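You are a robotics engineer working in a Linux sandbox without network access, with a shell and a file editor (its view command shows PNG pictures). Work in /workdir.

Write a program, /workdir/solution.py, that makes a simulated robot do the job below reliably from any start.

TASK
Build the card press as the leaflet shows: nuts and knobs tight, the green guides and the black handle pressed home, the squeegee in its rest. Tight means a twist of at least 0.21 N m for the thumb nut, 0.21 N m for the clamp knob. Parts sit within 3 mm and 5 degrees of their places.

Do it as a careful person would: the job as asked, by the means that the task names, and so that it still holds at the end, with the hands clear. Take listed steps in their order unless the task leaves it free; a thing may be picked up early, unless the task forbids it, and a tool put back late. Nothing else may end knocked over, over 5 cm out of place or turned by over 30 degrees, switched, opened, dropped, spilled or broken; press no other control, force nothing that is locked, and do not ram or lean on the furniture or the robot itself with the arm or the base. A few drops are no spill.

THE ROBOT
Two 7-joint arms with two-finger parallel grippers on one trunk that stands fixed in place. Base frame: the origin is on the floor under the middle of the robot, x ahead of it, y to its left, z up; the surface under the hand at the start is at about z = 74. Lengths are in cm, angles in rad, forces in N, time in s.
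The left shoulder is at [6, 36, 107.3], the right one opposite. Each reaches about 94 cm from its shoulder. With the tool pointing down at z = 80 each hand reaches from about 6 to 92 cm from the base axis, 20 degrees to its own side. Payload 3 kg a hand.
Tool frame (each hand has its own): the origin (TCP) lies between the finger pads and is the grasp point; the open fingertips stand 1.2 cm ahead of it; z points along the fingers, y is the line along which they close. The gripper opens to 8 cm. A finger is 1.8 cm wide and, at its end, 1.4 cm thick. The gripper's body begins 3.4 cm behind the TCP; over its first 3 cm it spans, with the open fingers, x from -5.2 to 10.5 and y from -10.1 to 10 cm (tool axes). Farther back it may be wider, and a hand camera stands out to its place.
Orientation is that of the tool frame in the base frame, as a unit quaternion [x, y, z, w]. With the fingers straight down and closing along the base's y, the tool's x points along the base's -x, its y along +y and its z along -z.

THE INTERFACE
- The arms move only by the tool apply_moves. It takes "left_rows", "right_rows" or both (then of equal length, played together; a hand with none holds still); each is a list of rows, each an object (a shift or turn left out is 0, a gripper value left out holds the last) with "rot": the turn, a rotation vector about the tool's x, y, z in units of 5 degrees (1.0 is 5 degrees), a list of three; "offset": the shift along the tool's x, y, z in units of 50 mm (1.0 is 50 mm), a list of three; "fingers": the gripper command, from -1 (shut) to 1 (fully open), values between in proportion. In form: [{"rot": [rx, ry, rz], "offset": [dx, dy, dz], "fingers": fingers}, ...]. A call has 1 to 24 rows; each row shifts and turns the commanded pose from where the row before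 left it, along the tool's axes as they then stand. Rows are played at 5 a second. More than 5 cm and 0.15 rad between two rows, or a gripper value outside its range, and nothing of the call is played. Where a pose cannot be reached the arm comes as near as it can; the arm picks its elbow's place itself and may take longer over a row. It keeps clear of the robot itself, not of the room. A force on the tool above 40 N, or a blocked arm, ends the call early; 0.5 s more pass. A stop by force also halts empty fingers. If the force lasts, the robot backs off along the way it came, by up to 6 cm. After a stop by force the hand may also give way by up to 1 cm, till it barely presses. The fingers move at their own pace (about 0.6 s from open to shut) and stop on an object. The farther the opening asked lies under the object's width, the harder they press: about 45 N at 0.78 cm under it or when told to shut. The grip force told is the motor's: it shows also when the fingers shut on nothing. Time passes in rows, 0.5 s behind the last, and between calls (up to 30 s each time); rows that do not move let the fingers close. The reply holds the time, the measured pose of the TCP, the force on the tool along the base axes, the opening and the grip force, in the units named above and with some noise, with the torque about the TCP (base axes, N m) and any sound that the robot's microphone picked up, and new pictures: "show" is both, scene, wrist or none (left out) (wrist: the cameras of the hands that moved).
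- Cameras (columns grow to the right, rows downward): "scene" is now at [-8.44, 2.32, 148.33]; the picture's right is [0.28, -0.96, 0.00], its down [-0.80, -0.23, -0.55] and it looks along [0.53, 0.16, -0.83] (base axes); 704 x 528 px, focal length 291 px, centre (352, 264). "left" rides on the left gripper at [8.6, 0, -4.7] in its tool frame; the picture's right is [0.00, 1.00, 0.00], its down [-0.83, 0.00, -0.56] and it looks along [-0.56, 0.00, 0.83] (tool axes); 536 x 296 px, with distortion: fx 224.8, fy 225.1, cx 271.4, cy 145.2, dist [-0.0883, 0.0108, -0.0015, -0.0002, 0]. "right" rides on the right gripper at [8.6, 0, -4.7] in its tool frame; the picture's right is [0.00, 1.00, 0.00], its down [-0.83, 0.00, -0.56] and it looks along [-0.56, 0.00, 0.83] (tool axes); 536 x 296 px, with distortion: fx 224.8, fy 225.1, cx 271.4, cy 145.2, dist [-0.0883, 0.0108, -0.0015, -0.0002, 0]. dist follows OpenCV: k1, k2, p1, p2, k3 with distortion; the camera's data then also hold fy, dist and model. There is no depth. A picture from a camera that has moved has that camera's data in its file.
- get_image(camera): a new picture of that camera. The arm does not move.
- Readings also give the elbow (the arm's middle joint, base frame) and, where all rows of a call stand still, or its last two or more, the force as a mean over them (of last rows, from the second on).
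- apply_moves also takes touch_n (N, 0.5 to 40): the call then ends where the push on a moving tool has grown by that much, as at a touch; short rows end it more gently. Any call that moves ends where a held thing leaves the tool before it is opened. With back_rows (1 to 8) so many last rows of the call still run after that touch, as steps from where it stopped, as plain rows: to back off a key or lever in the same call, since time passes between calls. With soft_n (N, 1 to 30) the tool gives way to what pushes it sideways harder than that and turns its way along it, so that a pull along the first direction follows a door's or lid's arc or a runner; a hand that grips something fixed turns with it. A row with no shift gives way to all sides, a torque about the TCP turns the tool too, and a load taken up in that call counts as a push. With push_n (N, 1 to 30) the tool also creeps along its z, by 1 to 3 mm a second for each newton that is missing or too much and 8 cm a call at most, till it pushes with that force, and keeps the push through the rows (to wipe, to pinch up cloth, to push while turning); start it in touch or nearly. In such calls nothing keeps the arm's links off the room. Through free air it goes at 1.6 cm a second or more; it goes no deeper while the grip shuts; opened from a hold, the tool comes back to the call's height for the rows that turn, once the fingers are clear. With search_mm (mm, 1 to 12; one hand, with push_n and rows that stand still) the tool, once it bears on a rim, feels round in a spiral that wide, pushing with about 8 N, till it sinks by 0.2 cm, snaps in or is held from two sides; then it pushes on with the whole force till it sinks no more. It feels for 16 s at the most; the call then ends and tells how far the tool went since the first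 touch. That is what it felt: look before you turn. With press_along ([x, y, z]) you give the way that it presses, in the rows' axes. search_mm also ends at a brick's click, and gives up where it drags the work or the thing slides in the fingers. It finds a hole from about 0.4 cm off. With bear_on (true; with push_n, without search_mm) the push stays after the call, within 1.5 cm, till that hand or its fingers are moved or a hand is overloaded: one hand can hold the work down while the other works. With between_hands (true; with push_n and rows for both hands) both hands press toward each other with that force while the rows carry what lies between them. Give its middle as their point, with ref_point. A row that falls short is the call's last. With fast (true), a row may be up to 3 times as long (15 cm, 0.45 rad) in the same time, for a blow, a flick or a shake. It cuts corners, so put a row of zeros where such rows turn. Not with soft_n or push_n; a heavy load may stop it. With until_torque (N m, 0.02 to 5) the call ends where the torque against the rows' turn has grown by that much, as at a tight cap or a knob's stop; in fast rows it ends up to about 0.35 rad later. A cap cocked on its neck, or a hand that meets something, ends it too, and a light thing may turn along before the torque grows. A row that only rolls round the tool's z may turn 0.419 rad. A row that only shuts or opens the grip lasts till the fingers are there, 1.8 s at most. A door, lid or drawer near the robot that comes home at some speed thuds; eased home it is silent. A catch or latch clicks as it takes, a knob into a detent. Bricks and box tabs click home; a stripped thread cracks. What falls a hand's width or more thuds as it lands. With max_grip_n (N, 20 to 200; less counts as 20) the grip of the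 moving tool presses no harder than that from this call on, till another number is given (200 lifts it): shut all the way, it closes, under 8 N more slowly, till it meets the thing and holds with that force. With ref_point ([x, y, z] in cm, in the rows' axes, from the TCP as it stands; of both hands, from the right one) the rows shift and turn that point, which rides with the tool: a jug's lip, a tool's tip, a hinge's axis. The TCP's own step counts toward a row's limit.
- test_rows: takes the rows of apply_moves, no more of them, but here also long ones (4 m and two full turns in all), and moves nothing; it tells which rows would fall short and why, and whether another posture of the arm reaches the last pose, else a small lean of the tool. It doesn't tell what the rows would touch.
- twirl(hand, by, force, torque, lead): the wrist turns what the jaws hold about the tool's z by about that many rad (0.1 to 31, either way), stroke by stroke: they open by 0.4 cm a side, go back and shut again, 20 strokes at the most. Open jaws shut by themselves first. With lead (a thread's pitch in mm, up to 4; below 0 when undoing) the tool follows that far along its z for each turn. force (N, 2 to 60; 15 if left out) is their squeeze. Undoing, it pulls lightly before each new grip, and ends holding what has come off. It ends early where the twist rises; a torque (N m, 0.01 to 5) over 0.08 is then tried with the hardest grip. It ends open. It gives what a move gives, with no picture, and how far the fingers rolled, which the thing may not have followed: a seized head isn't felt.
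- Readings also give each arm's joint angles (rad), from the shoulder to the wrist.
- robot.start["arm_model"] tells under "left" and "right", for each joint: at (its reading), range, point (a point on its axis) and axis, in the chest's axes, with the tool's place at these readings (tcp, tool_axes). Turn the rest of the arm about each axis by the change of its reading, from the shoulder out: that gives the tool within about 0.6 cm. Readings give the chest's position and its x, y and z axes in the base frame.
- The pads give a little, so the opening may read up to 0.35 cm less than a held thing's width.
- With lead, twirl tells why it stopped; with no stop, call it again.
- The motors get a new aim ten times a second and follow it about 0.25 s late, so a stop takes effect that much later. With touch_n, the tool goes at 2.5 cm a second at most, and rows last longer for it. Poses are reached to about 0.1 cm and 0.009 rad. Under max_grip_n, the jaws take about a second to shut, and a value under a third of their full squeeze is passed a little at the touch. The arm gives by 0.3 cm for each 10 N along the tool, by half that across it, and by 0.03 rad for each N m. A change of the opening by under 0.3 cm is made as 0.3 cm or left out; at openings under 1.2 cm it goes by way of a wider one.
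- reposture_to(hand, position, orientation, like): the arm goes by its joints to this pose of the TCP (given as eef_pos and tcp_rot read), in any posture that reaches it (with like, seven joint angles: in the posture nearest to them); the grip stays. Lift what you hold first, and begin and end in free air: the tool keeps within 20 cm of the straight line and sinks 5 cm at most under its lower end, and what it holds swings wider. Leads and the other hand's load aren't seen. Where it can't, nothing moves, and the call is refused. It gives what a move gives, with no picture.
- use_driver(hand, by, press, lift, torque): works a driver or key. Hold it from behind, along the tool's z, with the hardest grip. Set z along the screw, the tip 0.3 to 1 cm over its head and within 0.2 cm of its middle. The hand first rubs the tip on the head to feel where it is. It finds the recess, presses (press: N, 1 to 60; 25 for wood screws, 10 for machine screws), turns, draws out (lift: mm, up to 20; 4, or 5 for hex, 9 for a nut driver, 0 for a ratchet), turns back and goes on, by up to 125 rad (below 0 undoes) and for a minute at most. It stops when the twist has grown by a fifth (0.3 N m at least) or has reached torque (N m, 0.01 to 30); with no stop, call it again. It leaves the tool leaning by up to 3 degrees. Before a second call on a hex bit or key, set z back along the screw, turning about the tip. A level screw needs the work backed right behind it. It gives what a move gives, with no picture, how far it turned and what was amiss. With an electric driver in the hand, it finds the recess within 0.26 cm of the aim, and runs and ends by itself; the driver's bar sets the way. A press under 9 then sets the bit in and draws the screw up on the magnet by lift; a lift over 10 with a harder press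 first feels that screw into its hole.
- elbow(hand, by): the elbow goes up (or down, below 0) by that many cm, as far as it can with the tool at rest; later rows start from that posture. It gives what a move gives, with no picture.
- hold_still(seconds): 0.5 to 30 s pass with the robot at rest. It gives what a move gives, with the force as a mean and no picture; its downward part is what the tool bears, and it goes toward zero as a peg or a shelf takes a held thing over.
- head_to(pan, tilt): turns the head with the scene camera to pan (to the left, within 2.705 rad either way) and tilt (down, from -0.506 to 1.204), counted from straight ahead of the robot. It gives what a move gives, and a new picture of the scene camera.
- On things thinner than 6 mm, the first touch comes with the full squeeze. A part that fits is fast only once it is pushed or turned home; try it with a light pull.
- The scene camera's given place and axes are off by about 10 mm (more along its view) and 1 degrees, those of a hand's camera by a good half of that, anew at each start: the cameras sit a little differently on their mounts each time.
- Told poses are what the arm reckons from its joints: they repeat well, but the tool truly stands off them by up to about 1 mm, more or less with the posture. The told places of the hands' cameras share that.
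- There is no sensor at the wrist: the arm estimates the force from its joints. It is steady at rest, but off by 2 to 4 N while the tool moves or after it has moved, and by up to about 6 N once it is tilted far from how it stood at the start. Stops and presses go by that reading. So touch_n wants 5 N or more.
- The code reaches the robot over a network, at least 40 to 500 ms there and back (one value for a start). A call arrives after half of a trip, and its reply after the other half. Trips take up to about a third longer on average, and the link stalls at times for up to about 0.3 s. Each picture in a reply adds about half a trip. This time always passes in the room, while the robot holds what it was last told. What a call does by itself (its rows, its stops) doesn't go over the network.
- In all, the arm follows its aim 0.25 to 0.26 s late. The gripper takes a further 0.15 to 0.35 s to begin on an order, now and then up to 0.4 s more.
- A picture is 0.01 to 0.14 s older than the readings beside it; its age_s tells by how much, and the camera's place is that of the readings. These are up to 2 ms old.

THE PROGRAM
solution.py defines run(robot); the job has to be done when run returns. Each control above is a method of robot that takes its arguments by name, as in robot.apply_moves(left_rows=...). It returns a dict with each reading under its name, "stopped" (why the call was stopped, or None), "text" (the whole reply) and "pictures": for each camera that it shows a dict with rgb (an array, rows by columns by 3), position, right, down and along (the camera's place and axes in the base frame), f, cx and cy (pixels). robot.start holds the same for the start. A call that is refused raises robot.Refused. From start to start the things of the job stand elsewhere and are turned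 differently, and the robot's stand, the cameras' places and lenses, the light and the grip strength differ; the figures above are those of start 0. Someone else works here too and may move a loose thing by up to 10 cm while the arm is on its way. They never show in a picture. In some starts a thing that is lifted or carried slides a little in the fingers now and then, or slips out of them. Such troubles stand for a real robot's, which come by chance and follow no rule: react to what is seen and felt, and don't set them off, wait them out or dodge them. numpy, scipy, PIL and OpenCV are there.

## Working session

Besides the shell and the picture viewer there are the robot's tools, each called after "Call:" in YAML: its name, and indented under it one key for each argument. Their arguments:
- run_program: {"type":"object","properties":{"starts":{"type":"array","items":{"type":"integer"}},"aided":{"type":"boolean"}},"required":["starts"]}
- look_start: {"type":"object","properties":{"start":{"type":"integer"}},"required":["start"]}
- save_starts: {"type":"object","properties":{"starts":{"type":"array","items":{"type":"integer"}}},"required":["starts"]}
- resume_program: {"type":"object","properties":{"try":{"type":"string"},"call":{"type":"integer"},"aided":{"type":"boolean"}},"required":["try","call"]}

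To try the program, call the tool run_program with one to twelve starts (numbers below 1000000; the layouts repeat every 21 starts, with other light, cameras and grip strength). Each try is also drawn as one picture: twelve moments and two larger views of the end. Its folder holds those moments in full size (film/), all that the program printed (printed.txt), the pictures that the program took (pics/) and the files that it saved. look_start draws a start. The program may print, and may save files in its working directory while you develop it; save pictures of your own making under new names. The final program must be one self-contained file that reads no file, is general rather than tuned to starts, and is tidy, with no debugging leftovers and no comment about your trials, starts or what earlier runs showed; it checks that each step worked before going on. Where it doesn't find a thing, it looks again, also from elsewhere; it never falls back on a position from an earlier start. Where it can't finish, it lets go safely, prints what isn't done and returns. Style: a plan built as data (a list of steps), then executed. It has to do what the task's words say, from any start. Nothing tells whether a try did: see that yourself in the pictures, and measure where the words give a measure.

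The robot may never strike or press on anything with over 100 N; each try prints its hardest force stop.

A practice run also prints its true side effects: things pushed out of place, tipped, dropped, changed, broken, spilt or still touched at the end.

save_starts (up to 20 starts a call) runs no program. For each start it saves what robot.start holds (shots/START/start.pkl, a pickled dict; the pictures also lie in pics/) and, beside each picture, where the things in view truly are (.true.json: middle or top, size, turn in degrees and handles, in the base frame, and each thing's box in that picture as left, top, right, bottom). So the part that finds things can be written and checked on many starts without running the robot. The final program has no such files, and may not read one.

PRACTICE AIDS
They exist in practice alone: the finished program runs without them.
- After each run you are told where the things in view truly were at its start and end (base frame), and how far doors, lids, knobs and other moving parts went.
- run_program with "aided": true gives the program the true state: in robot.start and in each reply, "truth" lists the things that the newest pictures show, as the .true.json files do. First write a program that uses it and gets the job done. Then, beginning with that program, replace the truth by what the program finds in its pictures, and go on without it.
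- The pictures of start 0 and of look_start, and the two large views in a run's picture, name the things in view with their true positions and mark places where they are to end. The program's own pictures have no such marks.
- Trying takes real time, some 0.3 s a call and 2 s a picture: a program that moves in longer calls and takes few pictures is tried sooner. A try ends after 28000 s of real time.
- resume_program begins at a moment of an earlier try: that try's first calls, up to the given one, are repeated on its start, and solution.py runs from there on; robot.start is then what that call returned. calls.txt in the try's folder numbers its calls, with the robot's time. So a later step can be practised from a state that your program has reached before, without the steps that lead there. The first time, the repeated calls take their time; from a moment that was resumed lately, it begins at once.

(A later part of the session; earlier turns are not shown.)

Call:
run_program:
  starts: [0,1,2,3,4,5,6,7,8,9,10,11]
  aided: true

```text
start 0: the program ran to its end; ended at 102 s after 63 calls; force stops 0; side effects: none; picture: runs/009_start0/film.png
truly, at the start (base frame, cm): bearing block middle [66.0, 12.5, 75.4], turned 0.0 degrees; bearing cover middle [51.4, -21.8, 75.0], turned 18.0 degrees; bearing block middle [51.5, -3.0, 75.9], turned -90.0 degrees; bearing cover middle [57.7, -19.7, 75.3], turned -13.0 degrees; hinge beam middle [41.5, 52.0, 77.1], turned -90.0 degrees; small screen middle [59.8, 60.8, 76.3], turned 119.0 degrees; clamp bar middle [61.0, -6.0, 75.3], turned -90.0 degrees; card squeegee middle [35.0, 52.0, 77.8], turned -90.0 degrees; thumb nut middle [50.8, 3.7, 75.6], turned 5.0 degrees; thumb nut middle [32.8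, -0.1, 75.6], turned -38.0 degrees; clamp knob middle [37.5, -18.4, 75.8], turned 109.0 degrees; clamp knob middle [48.6, -8.7, 75.8], turned -62.0 degrees; screen guide middle [30.5, 23.3, 75.1], turned -154.0 degrees; screen guide middle [31.2, -22.6, 75.1], turned -159.0 degrees; screen guide middle [66.6, -5.5, 75.1], turned 129.0 degrees; screen guide middle [29.8, -14.5, 75.3], turned -176.0 degrees
truly, at the end (base frame, cm): bearing block middle [66.0, 12.5, 75.4], turned 0.0 degrees; bearing cover middle [51.4, -21.8, 75.0], turned 18.0 degrees; bearing block middle [51.5, -3.0, 75.9], turned -90.0 degrees; bearing cover middle [57.7, -19.7, 75.3], turned -13.0 degrees; hinge beam middle [41.5, 52.0, 77.1], turned -90.0 degrees; small screen middle [59.8, 60.8, 76.3], turned 119.0 degrees; clamp bar middle [61.0, -6.0, 75.3], turned -90.0 degrees; card squeegee middle [35.0, 52.0, 77.8], turned -90.0 degrees; thumb nut middle [50.8, 3.7, 75.6], turned 5.0 degrees; thumb nut middle [32.8, -0.1, 75.6], turned -38.0 degrees; clamp knob middle [37.5, -18.4, 75.8], turned 109.0 degrees; clamp knob middle [48.6, -8.7, 75.8], turned -62.0 degrees; screen guide middle [30.5, 23.3, 75.1], turned -154.0 degrees; screen guide middle [31.2, -22.6, 75.1], turned -159.0 degrees; screen guide middle [66.6, -5.5, 75.1], turned 129.0 degrees; screen guide middle [29.8, -14.5, 75.3], turned -176.0 degrees
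real 64

start 1: the program ran to its end; ended at 114 s after 63 calls; force stops 0; side effects: none; picture: runs/009_start1/film.png
truly, at the start (base frame, cm): bearing block middle [51.5, -7.0, 75.9], turned -90.0 degrees; bearing cover middle [61.2, -13.1, 75.3], turned 100.0 degrees; bearing block middle [51.5, -13.0, 75.9], turned -90.0 degrees; bearing cover middle [45.8, -37.1, 74.4], turned 41.0 degrees; hinge beam middle [41.5, 42.0, 77.1], turned -90.0 degrees; small screen middle [56.0, 38.6, 76.3], turned -74.0 degrees; clamp bar middle [63.0, -26.6, 75.3], turned 44.0 degrees; card squeegee middle [33.6, 48.7, 77.6], turned 83.0 degrees; thumb nut middle [61.2, -7.4, 75.6], turned 76.0 degrees; thumb nut middle [43.3, -7.1, 75.6], turned -93.0 degrees; clamp knob middle [31.1, -19.4, 75.1], turned -127.0 degrees; clamp knob middle [49.1, -34.9, 74.9], turned -159.0 degrees; screen guide middle [32.9, -8.5, 76.2], turned 16.0 degrees; screen guide middle [41.4, -17.8, 76.0], turned 73.0 degrees; screen guide middle [34.3, -27.1, 76.0], turned 154.0 degrees; screen guide middle [33.2, -31.7, 75.1], turned 172.0 degrees
truly, at the end (base frame, cm): bearing block middle [51.5, -7.0, 75.9], turned -90.0 degrees; bearing cover middle [61.2, -13.1, 75.3], turned 100.0 degrees; bearing block middle [51.5, -13.0, 75.9], turned -90.0 degrees; bearing cover middle [45.8, -37.1, 74.4], turned 41.0 degrees; hinge beam middle [41.5, 42.0, 77.1], turned -90.0 degrees; small screen middle [56.0, 38.6, 76.3], turned -74.0 degrees; clamp bar middle [63.0, -26.6, 75.3], turned 44.0 degrees; card squeegee middle [33.6, 48.7, 77.6], turned 83.0 degrees; thumb nut middle [61.2, -7.4, 75.6], turned 76.0 degrees; thumb nut middle [43.3, -7.1, 75.6], turned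 -93.0 degrees; clamp knob middle [31.1, -19.4, 75.1], turned -127.0 degrees; clamp knob middle [49.1, -34.9, 74.9], turned -159.0 degrees; screen guide middle [32.9, -8.5, 76.2], turned 16.0 degrees; screen guide middle [41.4, -17.8, 76.0], turned 73.0 degrees; screen guide middle [34.3, -27.1, 76.0], turned 154.0 degrees; screen guide middle [33.2, -31.7, 75.1], turned 172.0 degrees
real 70

start 2: the program ran to its end; ended at 97 s after 62 calls; force stops 0; side effects: none; picture: runs/009_start2/film.png
truly, at the start (base frame, cm): bearing block middle [43.7, -6.8, 75.9], turned -168.0 degrees; bearing cover middle [56.0, -35.8, 74.4], turned -84.0 degrees; bearing block middle [39.9, -16.9, 75.9], turned 171.0 degrees; bearing cover middle [46.5, -25.0, 75.3], turned -90.0 degrees; hinge beam middle [36.5, 42.0, 77.1], turned -90.0 degrees; small screen middle [57.8, 48.6, 76.3], turned -176.0 degrees; clamp bar middle [56.0, -16.0, 75.3], turned -90.0 degrees; card squeegee middle [30.0, 42.0, 77.8], turned -90.0 degrees; thumb nut middle [34.8, -5.7, 75.6], turned 46.0 degrees; thumb nut middle [49.1, -7.5, 75.6], turned 178.0 degrees; clamp knob middle [65.2, -19.3, 74.9], turned -114.0 degrees; clamp knob middle [61.6, -11.8, 74.9], turned 126.0 degrees; screen guide middle [35.2, -11.4, 76.0], turned -2.0 degrees; screen guide middle [32.1, -36.5, 75.1], turned -63.0 degrees; screen guide middle [33.2, -31.2, 75.1], turned -120.0 degrees; screen guide middle [38.5, -31.7, 75.1], turned 152.0 degrees
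truly, at the end (base frame, cm): bearing block middle [43.7, -6.8, 75.9], turned -168.0 degrees; bearing cover middle [56.0, -35.8, 74.4], turned -84.0 degrees; bearing block middle [39.9, -16.9, 75.9], turned 171.0 degrees; bearing cover middle [46.5, -25.0, 75.3], turned -90.0 degrees; hinge beam middle [36.5, 42.0, 77.1], turned -90.0 degrees; small screen middle [57.8, 48.6, 76.3], turned -176.0 degrees; clamp bar middle [56.0, -16.0, 75.3], turned -90.0 degrees; card squeegee middle [30.0, 42.0, 77.8], turned -90.0 degrees; thumb nut middle [34.8, -5.7, 75.6], turned 46.0 degrees; thumb nut middle [49.1, -7.5, 75.6], turned 178.0 degrees; clamp knob middle [65.2, -19.3, 74.9], turned -114.0 degrees; clamp knob middle [61.6, -11.8, 74.9], turned 126.0 degrees; screen guide middle [35.2, -11.4, 76.0], turned -2.0 degrees; screen guide middle [32.1, -36.5, 75.1], turned -63.0 degrees; screen guide middle [33.2, -31.2, 75.1], turned -120.0 degrees; screen guide middle [38.5, -31.7, 75.1], turned 152.0 degrees
real 63

start 3: the program ran to its end; ended at 122 s after 63 calls; force stops 0; side effects: none; picture: runs/009_start3/film.png
truly, at the start (base frame, cm): bearing block middle [48.6, -7.2, 75.9], turned 168.0 degrees; bearing cover middle [51.5, -19.0, 75.3], turned -90.0 degrees; bearing block middle [55.2, -13.3, 75.9], turned 111.0 degrees; bearing cover middle [46.4, -36.6, 74.4], turned 178.0 degrees; hinge beam middle [41.5, 42.0, 77.1], turned -90.0 degrees; small screen middle [57.8, 46.2, 76.3], turned -97.0 degrees; clamp bar middle [65.1, -36.3, 74.4], turned 159.0 degrees; card squeegee middle [35.0, 42.0, 77.8], turned -90.0 degrees; thumb nut middle [31.0, -5.7, 75.1], turned -15.0 degrees; thumb nut middle [42.9, -5.4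, 75.6], turned -17.0 degrees; clamp knob middle [59.9, -23.5, 75.8], turned -177.0 degrees; clamp knob middle [69.7, -17.7, 74.9], turned -15.0 degrees; screen guide middle [55.8, -4.7, 76.0], turned -115.0 degrees; screen guide middle [67.6, -12.5, 75.1], turned 29.0 degrees; screen guide middle [37.1, -29.0, 76.0], turned 127.0 degrees; screen guide middle [71.9, -31.2, 75.1], turned 27.0 degrees
truly, at the end (base frame, cm): bearing block middle [48.6, -7.2, 75.9], turned 168.0 degrees; bearing cover middle [51.5, -19.0, 75.3], turned -90.0 degrees; bearing block middle [55.2, -13.3, 75.9], turned 111.0 degrees; bearing cover middle [46.4, -36.6, 74.4], turned 178.0 degrees; hinge beam middle [41.5, 42.0, 77.1], turned -90.0 degrees; small screen middle [57.8, 46.2, 76.3], turned -97.0 degrees; clamp bar middle [65.1, -36.3, 74.4], turned 159.0 degrees; card squeegee middle [35.0, 42.0, 77.8], turned -90.0 degrees; thumb nut middle [31.0, -5.7, 75.1], turned -15.0 degrees; thumb nut middle [42.9, -5.4, 75.6], turned -17.0 degrees; clamp knob middle [59.9, -23.5, 75.8], turned -177.0 degrees; clamp knob middle [69.7, -17.7, 74.9], turned -15.0 degrees; screen guide middle [55.8, -4.7, 76.0], turned -115.0 degrees; screen guide middle [67.6, -12.5, 75.1], turned 29.0 degrees; screen guide middle [37.1, -29.0, 76.0], turned 127.0 degrees; screen guide middle [71.9, -31.2, 75.1], turned 27.0 degrees
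real 73

start 4: the program ran to its end; ended at 98 s after 61 calls; force stops 0; side effects: none; picture: runs/009_start4/film.png
truly, at the start (base frame, cm): bearing block middle [61.5, 3.0, 75.9], turned -90.0 degrees; bearing cover middle [70.9, -18.7, 75.3], turned 176.0 degrees; bearing block middle [63.5, -3.4, 75.9], turned 164.0 degrees; bearing cover middle [55.2, -25.5, 74.4], turned -72.0 degrees; hinge beam middle [52.1, 57.2, 77.1], turned 93.0 degrees; small screen middle [71.2, 56.7, 76.3], turned -171.0 degrees; clamp bar middle [76.8, -4.2, 75.2], turned 170.0 degrees; card squeegee middle [45.0, 52.0, 77.8], turned -90.0 degrees; thumb nut middle [53.0, 5.0, 75.6], turned -90.0 degrees; thumb nut middle [56.9, -1.0, 75.6], turned -92.0 degrees; clamp knob middle [54.6, -10.4, 75.8], turned 49.0 degrees; clamp knob middle [65.4, -19.2, 75.8], turned 158.0 degrees; screen guide middle [39.8, 24.7, 75.1], turned -138.0 degrees; screen guide middle [42.9, -2.2, 76.2], turned 1.0 degrees; screen guide middle [61.8, -10.9, 76.0], turned 115.0 degrees; screen guide middle [77.9, -18.5, 75.1], turned 10.0 degrees
truly, at the end (base frame, cm): bearing block middle [61.5, 3.0, 75.9], turned -90.0 degrees; bearing cover middle [70.9, -18.7, 75.3], turned 176.0 degrees; bearing block middle [63.5, -3.4, 75.9], turned 164.0 degrees; bearing cover middle [55.2, -25.5, 74.4], turned -72.0 degrees; hinge beam middle [52.1, 57.2, 77.1], turned 93.0 degrees; small screen middle [71.2, 56.7, 76.3], turned -171.0 degrees; clamp bar middle [76.8, -4.2, 75.2], turned 170.0 degrees; card squeegee middle [45.0, 52.0, 77.8], turned -90.0 degrees; thumb nut middle [53.0, 5.0, 75.6], turned -90.0 degrees; thumb nut middle [56.9, -1.0, 75.6], turned -92.0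 degrees; clamp knob middle [54.6, -10.4, 75.8], turned 49.0 degrees; clamp knob middle [65.4, -19.2, 75.8], turned 158.0 degrees; screen guide middle [39.8, 24.7, 75.1], turned -138.0 degrees; screen guide middle [42.9, -2.2, 76.2], turned 1.0 degrees; screen guide middle [61.8, -10.9, 76.0], turned 115.0 degrees; screen guide middle [77.9, -18.5, 75.1], turned 10.0 degrees
real 64

start 5: the program ran to its end; ended at 105 s after 63 calls; force stops 0; side effects: none; picture: runs/009_start5/film.png
truly, at the start (base frame, cm): bearing block middle [53.0, 4.1, 75.9], turned -4.0 degrees; bearing cover middle [51.0, -4.2, 75.3], turned 143.0 degrees; bearing block middle [55.0, -21.6, 75.6], turned 15.0 degrees; bearing cover middle [39.8, -12.2, 75.3], turned -179.0 degrees; hinge beam middle [41.5, 52.0, 77.1], turned -90.0 degrees; small screen middle [58.9, 61.0, 76.3], turned 56.0 degrees; clamp bar middle [71.7, -6.6, 74.9], turned -143.0 degrees; card squeegee middle [33.0, 51.5, 77.6], turned 95.0 degrees; thumb nut middle [30.5, 1.0, 75.3], turned -97.0 degrees; thumb nut middle [43.0, -0.5, 75.6], turned -90.0 degrees; clamp knob middle [48.0, -18.1, 75.8], turned 3.0 degrees; clamp knob middle [36.9, -21.0, 75.3], turned -120.0 degrees; screen guide middle [29.9, 13.2, 75.1], turned -123.0 degrees; screen guide middle [33.3, -14.4, 76.0], turned -169.0 degrees; screen guide middle [30.3, -16.3, 75.1], turned 138.0 degrees; screen guide middle [42.8, -23.0, 75.1], turned 134.0 degrees
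truly, at the end (base frame, cm): bearing block middle [53.0, 4.1, 75.9], turned -4.0 degrees; bearing cover middle [51.0, -4.2, 75.3], turned 143.0 degrees; bearing block middle [55.0, -21.6, 75.6], turned 15.0 degrees; bearing cover middle [39.8, -12.2, 75.3], turned -179.0 degrees; hinge beam middle [41.5, 52.0, 77.1], turned -90.0 degrees; small screen middle [58.9, 61.0, 76.3], turned 56.0 degrees; clamp bar middle [71.7, -6.6, 74.9], turned -143.0 degrees; card squeegee middle [33.0, 51.5, 77.6], turned 95.0 degrees; thumb nut middle [30.5, 1.0, 75.3], turned -97.0 degrees; thumb nut middle [43.0, -0.5, 75.6], turned -90.0 degrees; clamp knob middle [48.0, -18.1, 75.8], turned 3.0 degrees; clamp knob middle [36.9, -21.0, 75.3], turned -120.0 degrees; screen guide middle [29.9, 13.2, 75.1], turned -123.0 degrees; screen guide middle [33.3, -14.4, 76.0], turned -169.0 degrees; screen guide middle [30.3, -16.3, 75.1], turned 138.0 degrees; screen guide middle [42.8, -23.0, 75.1], turned 134.0 degrees
real 65

start 6: the program ran to its end; ended at 115 s after 63 calls; force stops 0; side effects: none; picture: runs/009_start6/film.png
truly, at the start (base frame, cm): bearing block middle [53.3, 1.7, 75.9], turned 87.0 degrees; bearing cover middle [47.7, -16.6, 75.3], turned -16.0 degrees; bearing block middle [41.1, -27.3, 75.0], turned -80.0 degrees; bearing cover middle [28.5, -26.1, 75.1], turned -28.0 degrees; hinge beam middle [36.5, 47.0, 77.1], turned -90.0 degrees; small screen middle [51.0, 47.0, 76.3], turned -90.0 degrees; clamp bar middle [60.5, -11.9, 75.3], turned -143.0 degrees; card squeegee middle [30.0, 47.0, 77.8], turned -90.0 degrees; thumb nut middle [26.1, -5.0, 74.9], turned 111.0 degrees; thumb nut middle [42.6, -6.1, 75.6], turned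 -101.0 degrees; clamp knob middle [37.0, -14.5, 75.8], turned 53.0 degrees; clamp knob middle [47.6, -26.8, 75.3], turned -5.0 degrees; screen guide middle [25.1, 2.6, 75.3], turned 130.0 degrees; screen guide middle [28.1, -14.9, 76.0], turned 167.0 degrees; screen guide middle [48.6, -9.8, 76.0], turned 16.0 degrees; screen guide middle [31.0, -19.7, 76.8], turned -90.0 degrees
truly, at the end (base frame, cm): bearing block middle [53.3, 1.7, 75.9], turned 87.0 degrees; bearing cover middle [47.7, -16.6, 75.3], turned -16.0 degrees; bearing block middle [41.1, -27.3, 75.0], turned -80.0 degrees; bearing cover middle [28.5, -26.1, 75.1], turned -28.0 degrees; hinge beam middle [36.5, 47.0, 77.1], turned -90.0 degrees; small screen middle [51.0, 47.0, 76.3], turned -90.0 degrees; clamp bar middle [60.5, -11.9, 75.3], turned -143.0 degrees; card squeegee middle [30.0, 47.0, 77.8], turned -90.0 degrees; thumb nut middle [26.1, -5.0, 74.9], turned 111.0 degrees; thumb nut middle [42.6, -6.1, 75.6], turned -101.0 degrees; clamp knob middle [37.0, -14.5, 75.8], turned 53.0 degrees; clamp knob middle [47.6, -26.8, 75.3], turned -5.0 degrees; screen guide middle [25.1, 2.6, 75.3], turned 130.0 degrees; screen guide middle [28.1, -14.9, 76.0], turned 167.0 degrees; screen guide middle [48.6, -9.8, 76.0], turned 16.0 degrees; screen guide middle [31.0, -19.7, 76.8], turned -90.0 degrees
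real 74

start 7: the program ran to its end; ended at 107 s after 63 calls; force stops 0; side effects: none; picture: runs/009_start7/film.png
truly, at the start (base frame, cm): bearing block middle [49.8, 6.1, 75.9], turned 80.0 degrees; bearing cover middle [41.9, -27.9, 74.4], turned 14.0 degrees; bearing block middle [69.1, -3.5, 75.0], turned 60.0 degrees; bearing cover middle [60.4, -20.4, 75.2], turned -53.0 degrees; hinge beam middle [41.5, 52.0, 77.1], turned -90.0 degrees; small screen middle [58.4, 56.4, 76.3], turned 163.0 degrees; clamp bar middle [61.0, -6.0, 75.3], turned -90.0 degrees; card squeegee middle [35.0, 52.0, 77.8], turned -90.0 degrees; thumb nut middle [60.7, 5.8, 75.6], turned -110.0 degrees; thumb nut middle [43.0, -0.5, 75.6], turned -90.0 degrees; clamp knob middle [51.6, -4.4, 75.8], turned -45.0 degrees; clamp knob middle [67.8, -17.3, 74.9], turned -139.0 degrees; screen guide middle [32.8, 3.3, 76.0], turned -79.0 degrees; screen guide middle [51.5, -23.7, 75.1], turned 155.0 degrees; screen guide middle [39.1, -4.7, 76.2], turned -54.0 degrees; screen guide middle [29.9, -5.2, 75.1], turned -93.0 degrees
truly, at the end (base frame, cm): bearing block middle [49.8, 6.1, 75.9], turned 80.0 degrees; bearing cover middle [41.9, -27.9, 74.4], turned 14.0 degrees; bearing block middle [69.1, -3.5, 75.0], turned 60.0 degrees; bearing cover middle [60.4, -20.4, 75.2], turned -53.0 degrees; hinge beam middle [41.5, 52.0, 77.1], turned -90.0 degrees; small screen middle [58.4, 56.4, 76.3], turned 163.0 degrees; clamp bar middle [61.0, -6.0, 75.3], turned -90.0 degrees; card squeegee middle [35.0, 52.0, 77.8], turned -90.0 degrees; thumb nut middle [60.7, 5.8, 75.6], turned -110.0 degrees; thumb nut middle [43.0, -0.5, 75.6], turned -90.0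 degrees; clamp knob middle [51.6, -4.4, 75.8], turned -45.0 degrees; clamp knob middle [67.8, -17.3, 74.9], turned -139.0 degrees; screen guide middle [32.8, 3.3, 76.0], turned -79.0 degrees; screen guide middle [51.5, -23.7, 75.1], turned 155.0 degrees; screen guide middle [39.1, -4.7, 76.2], turned -54.0 degrees; screen guide middle [29.9, -5.2, 75.1], turned -93.0 degrees
real 66

start 8: the program ran to its end; ended at 101 s after 62 calls; force stops 0; side effects: none; picture: runs/009_start8/film.png
truly, at the start (base frame, cm): bearing block middle [71.5, 3.0, 75.9], turned -90.0 degrees; bearing cover middle [51.9, -14.9, 75.3], turned -143.0 degrees; bearing block middle [90.8, -10.0, 75.0], turned 71.0 degrees; bearing cover middle [64.2, -18.0, 75.3], turned 109.0 degrees; hinge beam middle [64.5, 52.8, 77.1], turned 81.0 degrees; small screen middle [82.6, 58.1, 76.3], turned -38.0 degrees; clamp bar middle [81.0, -6.0, 75.3], turned -90.0 degrees; card squeegee middle [52.1, 49.5, 77.6], turned 84.0 degrees; thumb nut middle [76.0, -1.8, 75.6], turned 178.0 degrees; thumb nut middle [63.0, -0.5, 75.6], turned -90.0 degrees; clamp knob middle [74.6, -26.5, 74.9], turned -56.0 degrees; clamp knob middle [68.9, -24.9, 74.9], turned -147.0 degrees; screen guide middle [62.5, 4.7, 76.0], turned -84.0 degrees; screen guide middle [69.5, -4.2, 76.0], turned 120.0 degrees; screen guide middle [60.7, -11.8, 76.0], turned -155.0 degrees; screen guide middle [55.3, -24.7, 75.1], turned -138.0 degrees
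truly, at the end (base frame, cm): bearing block middle [71.5, 3.0, 75.9], turned -90.0 degrees; bearing cover middle [51.9, -14.9, 75.3], turned -143.0 degrees; bearing block middle [90.8, -10.0, 75.0], turned 71.0 degrees; bearing cover middle [64.2, -18.0, 75.3], turned 109.0 degrees; hinge beam middle [64.5, 52.8, 77.1], turned 81.0 degrees; small screen middle [82.6, 58.1, 76.3], turned -38.0 degrees; clamp bar middle [81.0, -6.0, 75.3], turned -90.0 degrees; card squeegee middle [52.1, 49.5, 77.6], turned 84.0 degrees; thumb nut middle [76.0, -1.8, 75.6], turned 178.0 degrees; thumb nut middle [63.0, -0.5, 75.6], turned -90.0 degrees; clamp knob middle [74.6, -26.5, 74.9], turned -56.0 degrees; clamp knob middle [68.9, -24.9, 74.9], turned -147.0 degrees; screen guide middle [62.5, 4.7, 76.0], turned -84.0 degrees; screen guide middle [69.5, -4.2, 76.0], turned 120.0 degrees; screen guide middle [60.7, -11.8, 76.0], turned -155.0 degrees; screen guide middle [55.3, -24.7, 75.1], turned -138.0 degrees
real 64

start 9: the program ran to its end; ended at 118 s after 63 calls; force stops 0; side effects: none; picture: runs/009_start9/film.png
truly, at the start (base frame, cm): bearing block middle [46.8, 5.6, 75.9], turned -60.0 degrees; bearing cover middle [63.5, -15.5, 74.4], turned 142.0 degrees; bearing block middle [52.3, -26.0, 75.0], turned -21.0 degrees; bearing cover middle [65.6, -4.9, 74.4], turned 164.0 degrees; hinge beam middle [36.5, 52.0, 77.1], turned -90.0 degrees; small screen middle [56.1, 58.0, 76.3], turned -21.0 degrees; clamp bar middle [56.0, -6.0, 75.3], turned -90.0 degrees; card squeegee middle [30.0, 52.0, 77.8], turned -90.0 degrees; thumb nut middle [38.0, 5.0, 75.6], turned -90.0 degrees; thumb nut middle [36.3, -0.2, 75.6], turned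 -53.0 degrees; clamp knob middle [39.0, -11.8, 75.8], turned -61.0 degrees; clamp knob middle [47.9, -16.5, 75.8], turned -30.0 degrees; screen guide middle [62.1, 5.1, 75.3], turned 4.0 degrees; screen guide middle [25.5, -14.6, 75.3], turned -124.0 degrees; screen guide middle [31.7, -25.3, 75.1], turned -109.0 degrees; screen guide middle [25.3, -0.6, 75.1], turned 92.0 degrees
truly, at the end (base frame, cm): bearing block middle [46.8, 5.6, 75.9], turned -60.0 degrees; bearing cover middle [63.5, -15.5, 74.4], turned 142.0 degrees; bearing block middle [52.3, -26.0, 75.0], turned -21.0 degrees; bearing cover middle [65.6, -4.9, 74.4], turned 164.0 degrees; hinge beam middle [36.5, 52.0, 77.1], turned -90.0 degrees; small screen middle [56.1, 58.0, 76.3], turned -21.0 degrees; clamp bar middle [56.0, -6.0, 75.3], turned -90.0 degrees; thumb nut middle [38.0, 5.0, 75.6], turned -90.0 degrees; thumb nut middle [36.3, -0.2, 75.6], turned -53.0 degrees; clamp knob middle [39.0, -11.8, 75.8], turned -61.0 degrees; clamp knob middle [47.9, -16.5, 75.8], turned -30.0 degrees; screen guide middle [62.1, 5.1, 75.3], turned 4.0 degrees; screen guide middle [25.5, -14.6, 75.3], turned -124.0 degrees; screen guide middle [31.7, -25.3, 75.1], turned -109.0 degrees; screen guide middle [25.3, -0.6, 75.1], turned 92.0 degrees; lifting handle middle [42.0, -27.0, 75.3], turned -178.0 degrees
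real 72

start 10: the program ran to its end; ended at 119 s after 63 calls; force stops 0; side effects: none; picture: runs/009_start10/film.png
truly, at the start (base frame, cm): bearing block middle [45.3, 3.9, 75.9], turned -6.0 degrees; bearing cover middle [51.0, -10.3, 75.3], turned 176.0 degrees; bearing block middle [69.8, -8.7, 75.0], turned 139.0 degrees; bearing cover middle [50.0, -18.5, 75.3], turned -146.0 degrees; hinge beam middle [36.5, 52.0, 77.1], turned -90.0 degrees; small screen middle [53.5, 55.9, 76.3], turned -162.0 degrees; clamp bar middle [56.0, -6.0, 75.3], turned -90.0 degrees; card squeegee middle [30.0, 52.0, 77.8], turned -90.0 degrees; thumb nut middle [26.2, 2.2, 75.2], turned 157.0 degrees; thumb nut middle [38.0, -0.5, 75.6], turned -90.0 degrees; clamp knob middle [39.0, -27.5, 74.9], turned -83.0 degrees; clamp knob middle [27.6, -3.0, 75.8], turned -89.0 degrees; screen guide middle [50.8, 2.3, 76.0], turned -78.0 degrees; screen guide middle [62.6, -14.1, 75.3], turned 2.0 degrees; screen guide middle [24.7, -8.8, 75.1], turned 142.0 degrees; screen guide middle [48.4, -4.6, 76.0], turned -94.0 degrees
truly, at the end (base frame, cm): bearing block middle [45.3, 3.9, 75.9], turned -6.0 degrees; bearing cover middle [51.0, -10.3, 75.3], turned 176.0 degrees; bearing block middle [69.8, -8.7, 75.0], turned 139.0 degrees; bearing cover middle [50.0, -18.5, 75.3], turned -146.0 degrees; hinge beam middle [36.5, 52.0, 77.1], turned -90.0 degrees; small screen middle [53.5, 55.9, 76.3], turned -162.0 degrees; clamp bar middle [56.0, -6.0, 75.3], turned -90.0 degrees; card squeegee middle [30.0, 52.0, 77.8], turned -90.0 degrees; thumb nut middle [26.2, 2.2, 75.2], turned 157.0 degrees; thumb nut middle [38.0, -0.5, 75.6], turned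 -90.0 degrees; clamp knob middle [39.0, -27.5, 74.9], turned -83.0 degrees; clamp knob middle [27.6, -3.0, 75.8], turned -89.0 degrees; screen guide middle [50.8, 2.3, 76.0], turned -78.0 degrees; screen guide middle [62.6, -14.1, 75.3], turned 2.0 degrees; screen guide middle [24.7, -8.8, 75.1], turned 142.0 degrees; screen guide middle [48.4, -4.6, 76.0], turned -94.0 degrees
real 73

start 11: the program ran to its end; ended at 103 s after 63 calls; force stops 0; side effects: none; picture: runs/009_start11/film.png
truly, at the start (base frame, cm): bearing block middle [54.2, 6.4, 75.9], turned 87.0 degrees; bearing cover middle [53.9, -7.5, 75.3], turned -176.0 degrees; bearing block middle [42.5, -8.0, 75.9], turned -115.0 degrees; bearing cover middle [78.5, -4.9, 74.4], turned -19.0 degrees; hinge beam middle [41.5, 52.0, 77.1], turned -90.0 degrees; small screen middle [63.4, 57.6, 76.3], turned -87.0 degrees; clamp bar middle [61.0, -6.0, 75.3], turned -90.0 degrees; card squeegee middle [35.0, 52.0, 77.8], turned -90.0 degrees; thumb nut middle [53.7, 1.5, 75.6], turned 93.0 degrees; thumb nut middle [66.0, -1.4, 74.9], turned 86.0 degrees; clamp knob middle [61.2, -24.0, 74.9], turned -4.0 degrees; clamp knob middle [30.0, -18.2, 74.9], turned -102.0 degrees; screen guide middle [33.2, 3.4, 76.0], turned -56.0 degrees; screen guide middle [43.9, -14.7, 76.0], turned -22.0 degrees; screen guide middle [52.0, -23.1, 75.1], turned 143.0 degrees; screen guide middle [37.7, -21.7, 75.1], turned -19.0 degrees
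truly, at the end (base frame, cm): bearing block middle [54.2, 6.4, 75.9], turned 87.0 degrees; bearing cover middle [53.9, -7.5, 75.3], turned -176.0 degrees; bearing block middle [42.5, -8.0, 75.9], turned -115.0 degrees; bearing cover middle [78.5, -4.9, 74.4], turned -19.0 degrees; hinge beam middle [41.5, 52.0, 77.1], turned -90.0 degrees; small screen middle [63.4, 57.6, 76.3], turned -87.0 degrees; clamp bar middle [61.0, -6.0, 75.3], turned -90.0 degrees; card squeegee middle [35.0, 52.0, 77.8], turned -90.0 degrees; thumb nut middle [53.7, 1.5, 75.6], turned 93.0 degrees; thumb nut middle [66.0, -1.4, 74.9], turned 86.0 degrees; clamp knob middle [61.2, -24.0, 74.9], turned -4.0 degrees; clamp knob middle [30.0, -18.2, 74.9], turned -102.0 degrees; screen guide middle [33.2, 3.4, 76.0], turned -56.0 degrees; screen guide middle [43.9, -14.7, 76.0], turned -22.0 degrees; screen guide middle [52.0, -23.1, 75.1], turned 143.0 degrees; screen guide middle [37.7, -21.7, 75.1], turned -19.0 degrees
real 65
```

Call:
run_program:
  starts: [12,13,14,15,16,17,18,19,20]
  aided: true

```text
start 12: the program crashed; ended at 59 s after 26 calls; force stops 0; side effects: none; picture: runs/010_start12/film.png
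truly, at the start (base frame, cm): bearing block middle [46.5, -7.0, 75.9], turned -90.0 degrees; bearing cover middle [45.9, -13.1, 75.3], turned -1.0 degrees; bearing block middle [74.5, -13.0, 75.0], turned 35.0 degrees; bearing cover middle [47.9, -22.0, 75.3], turned 95.0 degrees; hinge beam middle [36.5, 42.0, 77.1], turned -90.0 degrees; small screen middle [53.0, 48.4, 76.3], turned 24.0 degrees; clamp bar middle [56.0, -16.0, 75.3], turned -90.0 degrees; card squeegee middle [25.5, 45.5, 76.8], turned 103.0 degrees; thumb nut middle [54.2, -3.7, 75.6], turned 176.0 degrees; thumb nut middle [39.7, -3.6, 75.6], turned 75.0 degrees; clamp knob middle [28.1, -12.2, 75.8], turned 121.0 degrees; clamp knob middle [29.7, -35.0, 74.9], turned -128.0 degrees; screen guide middle [28.7, -3.7, 76.0], turned 157.0 degrees; screen guide middle [39.8, -31.4, 75.4], turned -66.0 degrees; screen guide middle [40.1, -38.0, 75.1], turned -117.0 degrees; screen guide middle [52.1, -32.7, 75.1], turned -131.0 degrees
truly, at the end (base frame, cm): bearing block middle [46.5, -7.0, 75.9], turned -90.0 degrees; bearing cover middle [45.9, -13.1, 75.3], turned -1.0 degrees; bearing block middle [74.5, -13.0, 75.0], turned 35.0 degrees; bearing cover middle [47.9, -22.0, 75.3], turned 95.0 degrees; hinge beam middle [36.5, 42.0, 77.1], turned -90.0 degrees; small screen middle [53.0, 48.4, 76.3], turned 24.0 degrees; clamp bar middle [56.0, -16.0, 75.3], turned -90.0 degrees; card squeegee middle [25.5, 45.5, 76.8], turned 103.0 degrees; thumb nut middle [54.2, -3.7, 75.6], turned 176.0 degrees; thumb nut middle [39.7, -3.6, 75.6], turned 75.0 degrees; clamp knob middle [28.1, -12.2, 75.8], turned 121.0 degrees; clamp knob middle [29.7, -35.0, 74.9], turned -128.0 degrees; screen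 guide middle [28.7, -3.7, 76.0], turned 157.0 degrees; screen guide middle [39.8, -31.4, 75.4], turned -66.0 degrees; screen guide middle [40.1, -38.0, 75.1], turned -117.0 degrees; screen guide middle [52.1, -32.7, 75.1], turned -131.0 degrees
Traceback (most recent call last):
  File "solution.py", line 878, in run
    w = World(robot); w.find_base(); w.calibrate()
                                     ~~~~~~~~~~~^^
  File "solution.py", line 841, in calibrate
    self.solve_cameras(shots)
    ~~~~~~~~~~~~~~~~~~^^^^^^^
  File "solution.py", line 846, in solve_cameras
    raise Setback("the holes of the base are not to be seen")
<run_path>.Setback: the holes of the base are not to be seen

start 13: the program ran to its end; ended at 115 s after 63 calls; force stops 0; side effects: none; picture: runs/010_start13/film.png
truly, at the start (base frame, cm): bearing block middle [52.0, 5.6, 75.9], turned -64.0 degrees; bearing cover middle [55.8, -12.8, 75.3], turned 13.0 degrees; bearing block middle [67.1, -1.0, 75.4], turned -14.0 degrees; bearing cover middle [44.8, -21.2, 74.4], turned 3.0 degrees; hinge beam middle [41.5, 57.0, 77.1], turned -90.0 degrees; small screen middle [59.5, 60.9, 76.3], turned 160.0 degrees; clamp bar middle [61.0, -1.0, 75.3], turned -90.0 degrees; card squeegee middle [30.1, 48.6, 76.7], turned 95.0 degrees; thumb nut middle [43.0, 10.0, 75.6], turned -90.0 degrees; thumb nut middle [30.5, 11.0, 74.7], turned -46.0 degrees; clamp knob middle [29.9, -4.8, 74.9], turned -66.0 degrees; clamp knob middle [32.5, -19.9, 74.9], turned -101.0 degrees; screen guide middle [42.7, 5.1, 76.0], turned -34.0 degrees; screen guide middle [50.6, -9.8, 76.0], turned -167.0 degrees; screen guide middle [51.1, -5.3, 76.0], turned -102.0 degrees; screen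 guide middle [30.8, -11.8, 75.1], turned -80.0 degrees
truly, at the end (base frame, cm): bearing block middle [52.0, 5.6, 75.9], turned -64.0 degrees; bearing cover middle [55.8, -12.8, 75.3], turned 13.0 degrees; bearing block middle [67.1, -1.0, 75.4], turned -14.0 degrees; bearing cover middle [44.8, -21.2, 74.4], turned 3.0 degrees; hinge beam middle [41.5, 57.0, 77.1], turned -90.0 degrees; small screen middle [59.5, 60.9, 76.3], turned 160.0 degrees; clamp bar middle [61.0, -1.0, 75.3], turned -90.0 degrees; thumb nut middle [43.0, 10.0, 75.6], turned -90.0 degrees; thumb nut middle [30.5, 11.0, 74.7], turned -46.0 degrees; clamp knob middle [29.9, -4.8, 74.9], turned -66.0 degrees; clamp knob middle [32.5, -19.9, 74.9], turned -101.0 degrees; screen guide middle [42.7, 5.1, 76.0], turned -34.0 degrees; screen guide middle [50.6, -9.8, 76.0], turned -167.0 degrees; screen guide middle [51.1, -5.3, 76.0], turned -102.0 degrees; screen guide middle [30.8, -11.8, 75.1], turned -80.0 degrees; lifting handle middle [38.3, -20.7, 75.3], turned -57.0 degrees
real 72

start 14: the program ran to its end; ended at 102 s after 63 calls; force stops 0; side effects: none; picture: runs/010_start14/film.png
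truly, at the start (base frame, cm): bearing block middle [46.5, 8.0, 75.9], turned -90.0 degrees; bearing cover middle [45.6, -7.3, 75.3], turned -103.0 degrees; bearing block middle [46.9, -2.9, 75.9], turned 92.0 degrees; bearing cover middle [63.6, -6.9, 74.4], turned -151.0 degrees; hinge beam middle [36.5, 57.0, 77.1], turned -90.0 degrees; small screen middle [55.0, 65.7, 76.3], turned -106.0 degrees; clamp bar middle [56.0, -1.0, 75.3], turned -90.0 degrees; card squeegee middle [30.0, 57.0, 77.8], turned -90.0 degrees; thumb nut middle [54.5, 10.4, 75.6], turned -141.0 degrees; thumb nut middle [61.0, 5.4, 74.9], turned 82.0 degrees; clamp knob middle [26.0, -14.1, 75.0], turned 98.0 degrees; clamp knob middle [37.2, -2.9, 75.8], turned -95.0 degrees; screen guide middle [25.4, 6.0, 75.3], turned -110.0 degrees; screen guide middle [25.1, 1.7, 75.1], turned -175.0 degrees; screen guide middle [48.8, -16.8, 75.1], turned 64.0 degrees; screen guide middle [35.4, -17.7, 75.1], turned 78.0 degrees
truly, at the end (base frame, cm): bearing block middle [46.5, 8.0, 75.9], turned -90.0 degrees; bearing cover middle [45.6, -7.3, 75.3], turned -103.0 degrees; bearing block middle [46.9, -2.9, 75.9], turned 92.0 degrees; bearing cover middle [63.6, -6.9, 74.4], turned -151.0 degrees; hinge beam middle [36.5, 57.0, 77.1], turned -90.0 degrees; small screen middle [55.0, 65.7, 76.3], turned -106.0 degrees; clamp bar middle [56.0, -1.0, 75.3], turned -90.0 degrees; thumb nut middle [54.5, 10.4, 75.6], turned -141.0 degrees; thumb nut middle [61.0, 5.4, 74.9], turned 82.0 degrees; clamp knob middle [26.0, -14.1, 75.0], turned 98.0 degrees; clamp knob middle [37.2, -2.9, 75.8], turned -95.0 degrees; screen guide middle [25.4, 6.0, 75.3], turned -110.0 degrees; screen guide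 middle [25.1, 1.7, 75.1], turned -175.0 degrees; screen guide middle [48.8, -16.8, 75.1], turned 64.0 degrees; screen guide middle [35.4, -17.7, 75.1], turned 78.0 degrees; lifting handle middle [33.4, -9.4, 76.2], turned 157.0 degrees
real 67

start 15: the program ran to its end; ended at 116 s after 61 calls; force stops 0; side effects: none; picture: runs/010_start15/film.png
truly, at the start (base frame, cm): bearing block middle [53.8, 4.7, 75.9], turned -67.0 degrees; bearing cover middle [65.4, -19.8, 75.3], turned -45.0 degrees; bearing block middle [47.6, -12.0, 75.9], turned 123.0 degrees; bearing cover middle [56.9, -20.1, 75.3], turned 139.0 degrees; hinge beam middle [48.5, 53.7, 77.1], turned 121.0 degrees; small screen middle [68.3, 55.8, 76.3], turned -6.0 degrees; clamp bar middle [66.0, -6.0, 75.3], turned -90.0 degrees; card squeegee middle [34.6, 46.0, 76.7], turned -87.0 degrees; thumb nut middle [38.3, -1.9, 75.6], turned 160.0 degrees; thumb nut middle [65.0, 6.0, 75.6], turned -172.0 degrees; clamp knob middle [37.2, -13.7, 75.8], turned -78.0 degrees; clamp knob middle [57.2, -7.5, 75.8], turned 25.0 degrees; screen guide middle [35.6, 5.4, 75.1], turned 158.0 degrees; screen guide middle [50.9, -26.1, 75.1], turned -39.0 degrees; screen guide middle [48.1, -5.7, 76.0], turned 147.0 degrees; screen guide middle [34.6, -24.6, 75.1], turned 122.0 degrees
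truly, at the end (base frame, cm): bearing block middle [53.8, 4.7, 75.9], turned -67.0 degrees; bearing cover middle [65.4, -19.8, 75.3], turned -45.0 degrees; bearing block middle [47.6, -12.0, 75.9], turned 123.0 degrees; bearing cover middle [56.9, -20.1, 75.3], turned 139.0 degrees; hinge beam middle [48.5, 53.7, 77.1], turned 121.0 degrees; small screen middle [68.3, 55.8, 76.3], turned -6.0 degrees; clamp bar middle [66.0, -6.0, 75.3], turned -90.0 degrees; card squeegee middle [34.6, 46.0, 76.7], turned -87.0 degrees; thumb nut middle [38.3, -1.9, 75.6], turned 160.0 degrees; thumb nut middle [65.0, 6.0, 75.6], turned -172.0 degrees; clamp knob middle [37.2, -13.7, 75.8], turned -78.0 degrees; clamp knob middle [57.2, -7.5, 75.8], turned 25.0 degrees; screen guide middle [35.6, 5.4, 75.1], turned 158.0 degrees; screen guide middle [50.9, -26.1, 75.1], turned -39.0 degrees; screen guide middle [48.1, -5.7, 76.0], turned 147.0 degrees; screen guide middle [34.6, -24.6, 75.1], turned 122.0 degrees
real 72

start 16: the program ran to its end; ended at 103 s after 63 calls; force stops 0; side effects: none; picture: runs/010_start16/film.png
truly, at the start (base frame, cm): bearing block middle [61.5, -7.0, 75.9], turned -90.0 degrees; bearing cover middle [54.0, -38.9, 74.4], turned -90.0 degrees; bearing block middle [74.7, -13.6, 75.9], turned -98.0 degrees; bearing cover middle [61.5, -25.0, 75.3], turned -90.0 degrees; hinge beam middle [51.5, 42.0, 77.1], turned -90.0 degrees; small screen middle [66.0, 42.0, 76.3], turned -90.0 degrees; clamp bar middle [74.4, -20.5, 75.3], turned 170.0 degrees; card squeegee middle [45.0, 42.0, 77.8], turned -90.0 degrees; thumb nut middle [54.6, -9.9, 75.6], turned -6.0 degrees; thumb nut middle [74.6, -8.1, 75.6], turned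 123.0 degrees; clamp knob middle [81.7, -30.4, 74.9], turned -152.0 degrees; clamp knob middle [57.1, -18.2, 75.8], turned 148.0 degrees; screen guide middle [40.4, 22.8, 75.1], turned -161.0 degrees; screen guide middle [61.9, -33.0, 75.1], turned -177.0 degrees; screen guide middle [54.6, -35.3, 75.1], turned -124.0 degrees; screen guide middle [40.4, -21.7, 75.3], turned -162.0 degrees
truly, at the end (base frame, cm): bearing block middle [61.5, -7.0, 75.9], turned -90.0 degrees; bearing cover middle [54.0, -38.9, 74.4], turned -90.0 degrees; bearing block middle [74.7, -13.6, 75.9], turned -98.0 degrees; bearing cover middle [61.5, -25.0, 75.3], turned -90.0 degrees; hinge beam middle [51.5, 42.0, 77.1], turned -90.0 degrees; small screen middle [66.0, 42.0, 76.3], turned -90.0 degrees; clamp bar middle [74.4, -20.5, 75.3], turned 170.0 degrees; card squeegee middle [45.0, 42.0, 77.8], turned -90.0 degrees; thumb nut middle [54.6, -9.9, 75.6], turned -6.0 degrees; thumb nut middle [74.6, -8.1, 75.6], turned 123.0 degrees; clamp knob middle [81.7, -30.4, 74.9], turned -152.0 degrees; clamp knob middle [57.1, -18.2, 75.8], turned 148.0 degrees; screen guide middle [40.4, 22.8, 75.1], turned -161.0 degrees; screen guide middle [61.9, -33.0, 75.1], turned -177.0 degrees; screen guide middle [54.6, -35.3, 75.1], turned -124.0 degrees; screen guide middle [40.4, -21.7, 75.3], turned -162.0 degrees
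real 64

start 17: the program crashed; ended at 54 s after 27 calls; force stops 0; side effects: none; picture: runs/010_start17/film.png
truly, at the start (base frame, cm): bearing block middle [71.8, 10.3, 75.4], turned -8.0 degrees; bearing cover middle [50.6, -26.9, 74.9], turned -107.0 degrees; bearing block middle [56.5, -8.0, 75.9], turned -90.0 degrees; bearing cover middle [56.6, -16.2, 75.3], turned -19.0 degrees; hinge beam middle [46.1, 48.7, 77.1], turned -92.0 degrees; small screen middle [62.0, 50.4, 76.3], turned -170.0 degrees; clamp bar middle [69.3, -20.4, 75.3], turned -72.0 degrees; card squeegee middle [40.0, 47.0, 77.8], turned -90.0 degrees; thumb nut middle [37.9, -3.8, 75.6], turned -76.0 degrees; thumb nut middle [45.5, -5.1, 75.6], turned -99.0 degrees; clamp knob middle [34.9, -10.7, 74.9], turned 152.0 degrees; clamp knob middle [39.2, -25.9, 75.2], turned 120.0 degrees; screen guide middle [68.1, -4.1, 76.0], turned -5.0 degrees; screen guide middle [49.5, -12.0, 76.0], turned -76.0 degrees; screen guide middle [59.5, -26.7, 75.1], turned -12.0 degrees; screen guide middle [37.6, -21.2, 76.0], turned -87.0 degrees
truly, at the end (base frame, cm): bearing block middle [71.8, 10.3, 75.4], turned -8.0 degrees; bearing cover middle [50.6, -26.9, 74.9], turned -107.0 degrees; bearing block middle [56.5, -8.0, 75.9], turned -90.0 degrees; bearing cover middle [56.6, -16.2, 75.3], turned -19.0 degrees; hinge beam middle [46.1, 48.7, 77.1], turned -92.0 degrees; small screen middle [62.0, 50.4, 76.3], turned -170.0 degrees; clamp bar middle [69.3, -20.4, 75.3], turned -72.0 degrees; card squeegee middle [40.0, 47.0, 77.8], turned -90.0 degrees; thumb nut middle [37.9, -3.8, 75.6], turned -76.0 degrees; thumb nut middle [45.5, -5.1, 75.6], turned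 -99.0 degrees; clamp knob middle [34.9, -10.7, 74.9], turned 152.0 degrees; clamp knob middle [39.2, -25.9, 75.2], turned 120.0 degrees; screen guide middle [68.1, -4.1, 76.0], turned -5.0 degrees; screen guide middle [49.5, -12.0, 76.0], turned -76.0 degrees; screen guide middle [59.5, -26.7, 75.1], turned -12.0 degrees; screen guide middle [37.6, -21.2, 76.0], turned -87.0 degrees
Traceback (most recent call last):
  File "solution.py", line 878, in run
    w = World(robot); w.find_base(); w.calibrate()
                                     ~~~~~~~~~~~^^
  File "solution.py", line 841, in calibrate
    self.solve_cameras(shots)
    ~~~~~~~~~~~~~~~~~~^^^^^^^
  File "solution.py", line 846, in solve_cameras
    raise Setback("the holes of the base are not to be seen")
<run_path>.Setback: the holes of the base are not to be seen

start 18: the program ran to its end; ended at 127 s after 63 calls; force stops 0; side effects: none; picture: runs/010_start18/film.png
truly, at the start (base frame, cm): bearing block middle [44.1, -1.4, 75.2], turned 67.0 degrees; bearing cover middle [73.7, -25.4, 75.2], turned 119.0 degrees; bearing block middle [63.2, -8.9, 75.9], turned 3.0 degrees; bearing cover middle [54.2, -22.5, 75.3], turned -172.0 degrees; hinge beam middle [56.5, 47.0, 77.1], turned -90.0 degrees; small screen middle [71.0, 47.0, 76.3], turned -90.0 degrees; clamp bar middle [76.0, -11.0, 75.3], turned -90.0 degrees; card squeegee middle [50.0, 47.0, 77.8], turned -90.0 degrees; thumb nut middle [58.0, 0.0, 75.6], turned -90.0 degrees; thumb nut middle [53.9, -4.7, 75.6], turned 67.0 degrees; clamp knob middle [85.5, -18.3, 74.9], turned 86.0 degrees; clamp knob middle [63.7, -24.8, 75.8], turned -96.0 degrees; screen guide middle [44.6, 5.9, 75.1], turned 155.0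 degrees; screen guide middle [57.8, -10.7, 76.0], turned 144.0 degrees; screen guide middle [50.7, -28.1, 75.1], turned -29.0 degrees; screen guide middle [68.5, -16.1, 76.0], turned -168.0 degrees
truly, at the end (base frame, cm): bearing block middle [44.1, -1.4, 75.2], turned 67.0 degrees; bearing cover middle [73.7, -25.4, 75.2], turned 119.0 degrees; bearing block middle [63.2, -8.9, 75.9], turned 3.0 degrees; bearing cover middle [54.2, -22.5, 75.3], turned -172.0 degrees; hinge beam middle [56.5, 47.0, 77.1], turned -90.0 degrees; small screen middle [71.0, 47.0, 76.3], turned -90.0 degrees; clamp bar middle [76.0, -11.0, 75.3], turned -90.0 degrees; card squeegee middle [50.0, 47.0, 77.8], turned -90.0 degrees; thumb nut middle [58.0, 0.0, 75.6], turned -90.0 degrees; thumb nut middle [53.9, -4.7, 75.6], turned 67.0 degrees; clamp knob middle [85.5, -18.3, 74.9], turned 86.0 degrees; clamp knob middle [63.7, -24.8, 75.8], turned -96.0 degrees; screen guide middle [44.6, 5.9, 75.1], turned 155.0 degrees; screen guide middle [57.8, -10.7, 76.0], turned 144.0 degrees; screen guide middle [50.7, -28.1, 75.1], turned -29.0 degrees; screen guide middle [68.5, -16.1, 76.0], turned -168.0 degrees
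real 74

start 19: the program ran to its end; ended at 111 s after 63 calls; force stops 0; side effects: none; picture: runs/010_start19/film.png
truly, at the start (base frame, cm): bearing block middle [45.1, 6.2, 75.9], turned -158.0 degrees; bearing cover middle [54.0, -17.4, 75.0], turned 169.0 degrees; bearing block middle [50.4, -0.7, 75.9], turned -172.0 degrees; bearing cover middle [38.6, -22.4, 74.4], turned -158.0 degrees; hinge beam middle [46.5, 57.0, 77.1], turned -90.0 degrees; small screen middle [66.1, 61.9, 76.3], turned 154.0 degrees; clamp bar middle [71.0, -3.4, 75.2], turned -5.0 degrees; card squeegee middle [40.0, 57.0, 77.8], turned -90.0 degrees; thumb nut middle [68.5, 6.9, 75.6], turned -69.0 degrees; thumb nut middle [35.7, 19.3, 74.9], turned 149.0 degrees; clamp knob middle [35.8, -5.8, 75.0], turned 166.0 degrees; clamp knob middle [36.1, 1.8, 75.0], turned -168.0 degrees; screen guide middle [38.0, 9.7, 76.0], turned 25.0 degrees; screen guide middle [45.2, -6.7, 76.0], turned 82.0 degrees; screen guide middle [34.9, -12.4, 75.1], turned -126.0 degrees; screen guide middle [58.4, -10.3, 76.0], turned -178.0 degrees
truly, at the end (base frame, cm): bearing block middle [45.1, 6.2, 75.9], turned -158.0 degrees; bearing cover middle [54.0, -17.4, 75.0], turned 169.0 degrees; bearing block middle [50.4, -0.7, 75.9], turned -172.0 degrees; bearing cover middle [38.6, -22.4, 74.4], turned -158.0 degrees; hinge beam middle [46.5, 57.0, 77.1], turned -90.0 degrees; small screen middle [66.1, 61.9, 76.3], turned 154.0 degrees; clamp bar middle [71.0, -3.4, 75.2], turned -5.0 degrees; card squeegee middle [40.0, 57.0, 77.8], turned -90.0 degrees; thumb nut middle [68.5, 6.9, 75.6], turned -69.0 degrees; thumb nut middle [35.7, 19.3, 74.9], turned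 149.0 degrees; clamp knob middle [35.8, -5.8, 75.0], turned 166.0 degrees; clamp knob middle [36.1, 1.8, 75.0], turned -168.0 degrees; screen guide middle [38.0, 9.7, 76.0], turned 25.0 degrees; screen guide middle [45.2, -6.7, 76.0], turned 82.0 degrees; screen guide middle [34.9, -12.4, 75.1], turned -126.0 degrees; screen guide middle [58.4, -10.3, 76.0], turned -178.0 degrees
real 69

start 20: the program ran to its end; ended at 119 s after 63 calls; force stops 0; side effects: none; picture: runs/010_start20/film.png
truly, at the start (base frame, cm): bearing block middle [61.5, 3.0, 75.9], turned -90.0 degrees; bearing cover middle [60.7, -21.0, 75.1], turned 12.0 degrees; bearing block middle [59.0, -5.2, 75.9], turned 177.0 degrees; bearing cover middle [52.8, -18.9, 75.3], turned -90.0 degrees; hinge beam middle [54.6, 52.0, 77.1], turned -109.0 degrees; small screen middle [73.6, 57.0, 76.3], turned -84.0 degrees; clamp bar middle [74.1, -10.7, 75.3], turned 12.0 degrees; card squeegee middle [45.0, 52.0, 77.8], turned -90.0 degrees; thumb nut middle [67.0, -1.9, 75.6], turned -60.0 degrees; thumb nut middle [53.0, -0.5, 75.6], turned -90.0 degrees; clamp knob middle [50.4, -9.1, 75.8], turned -59.0 degrees; clamp knob middle [68.5, -21.1, 75.1], turned -77.0 degrees; screen guide middle [45.5, 5.7, 76.1], turned 96.0 degrees; screen guide middle [39.9, -4.9, 75.1], turned -123.0 degrees; screen guide middle [50.7, -27.8, 75.1], turned -125.0 degrees; screen guide middle [43.2, -13.7, 76.0], turned 92.0 degrees
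truly, at the end (base frame, cm): bearing block middle [61.5, 3.0, 75.9], turned -90.0 degrees; bearing cover middle [60.7, -21.0, 75.1], turned 12.0 degrees; bearing block middle [59.0, -5.2, 75.9], turned 177.0 degrees; bearing cover middle [52.8, -18.9, 75.3], turned -90.0 degrees; hinge beam middle [54.6, 52.0, 77.1], turned -109.0 degrees; small screen middle [73.6, 57.0, 76.3], turned -84.0 degrees; clamp bar middle [74.1, -10.7, 75.3], turned 12.0 degrees; card squeegee middle [45.0, 52.0, 77.8], turned -90.0 degrees; thumb nut middle [67.0, -1.9, 75.6], turned -60.0 degrees; thumb nut middle [53.0, -0.5, 75.6], turned -90.0 degrees; clamp knob middle [50.4, -9.1, 75.8], turned -59.0 degrees; clamp knob middle [68.5, -21.1, 75.1], turned -77.0 degrees; screen guide middle [45.5, 5.7, 76.1], turned 96.0 degrees; screen guide middle [39.9, -4.9, 75.1], turned -123.0 degrees; screen guide middle [50.7, -27.8, 75.1], turned -125.0 degrees; screen guide middle [43.2, -13.7, 76.0], turned 92.0 degrees
real 73
```

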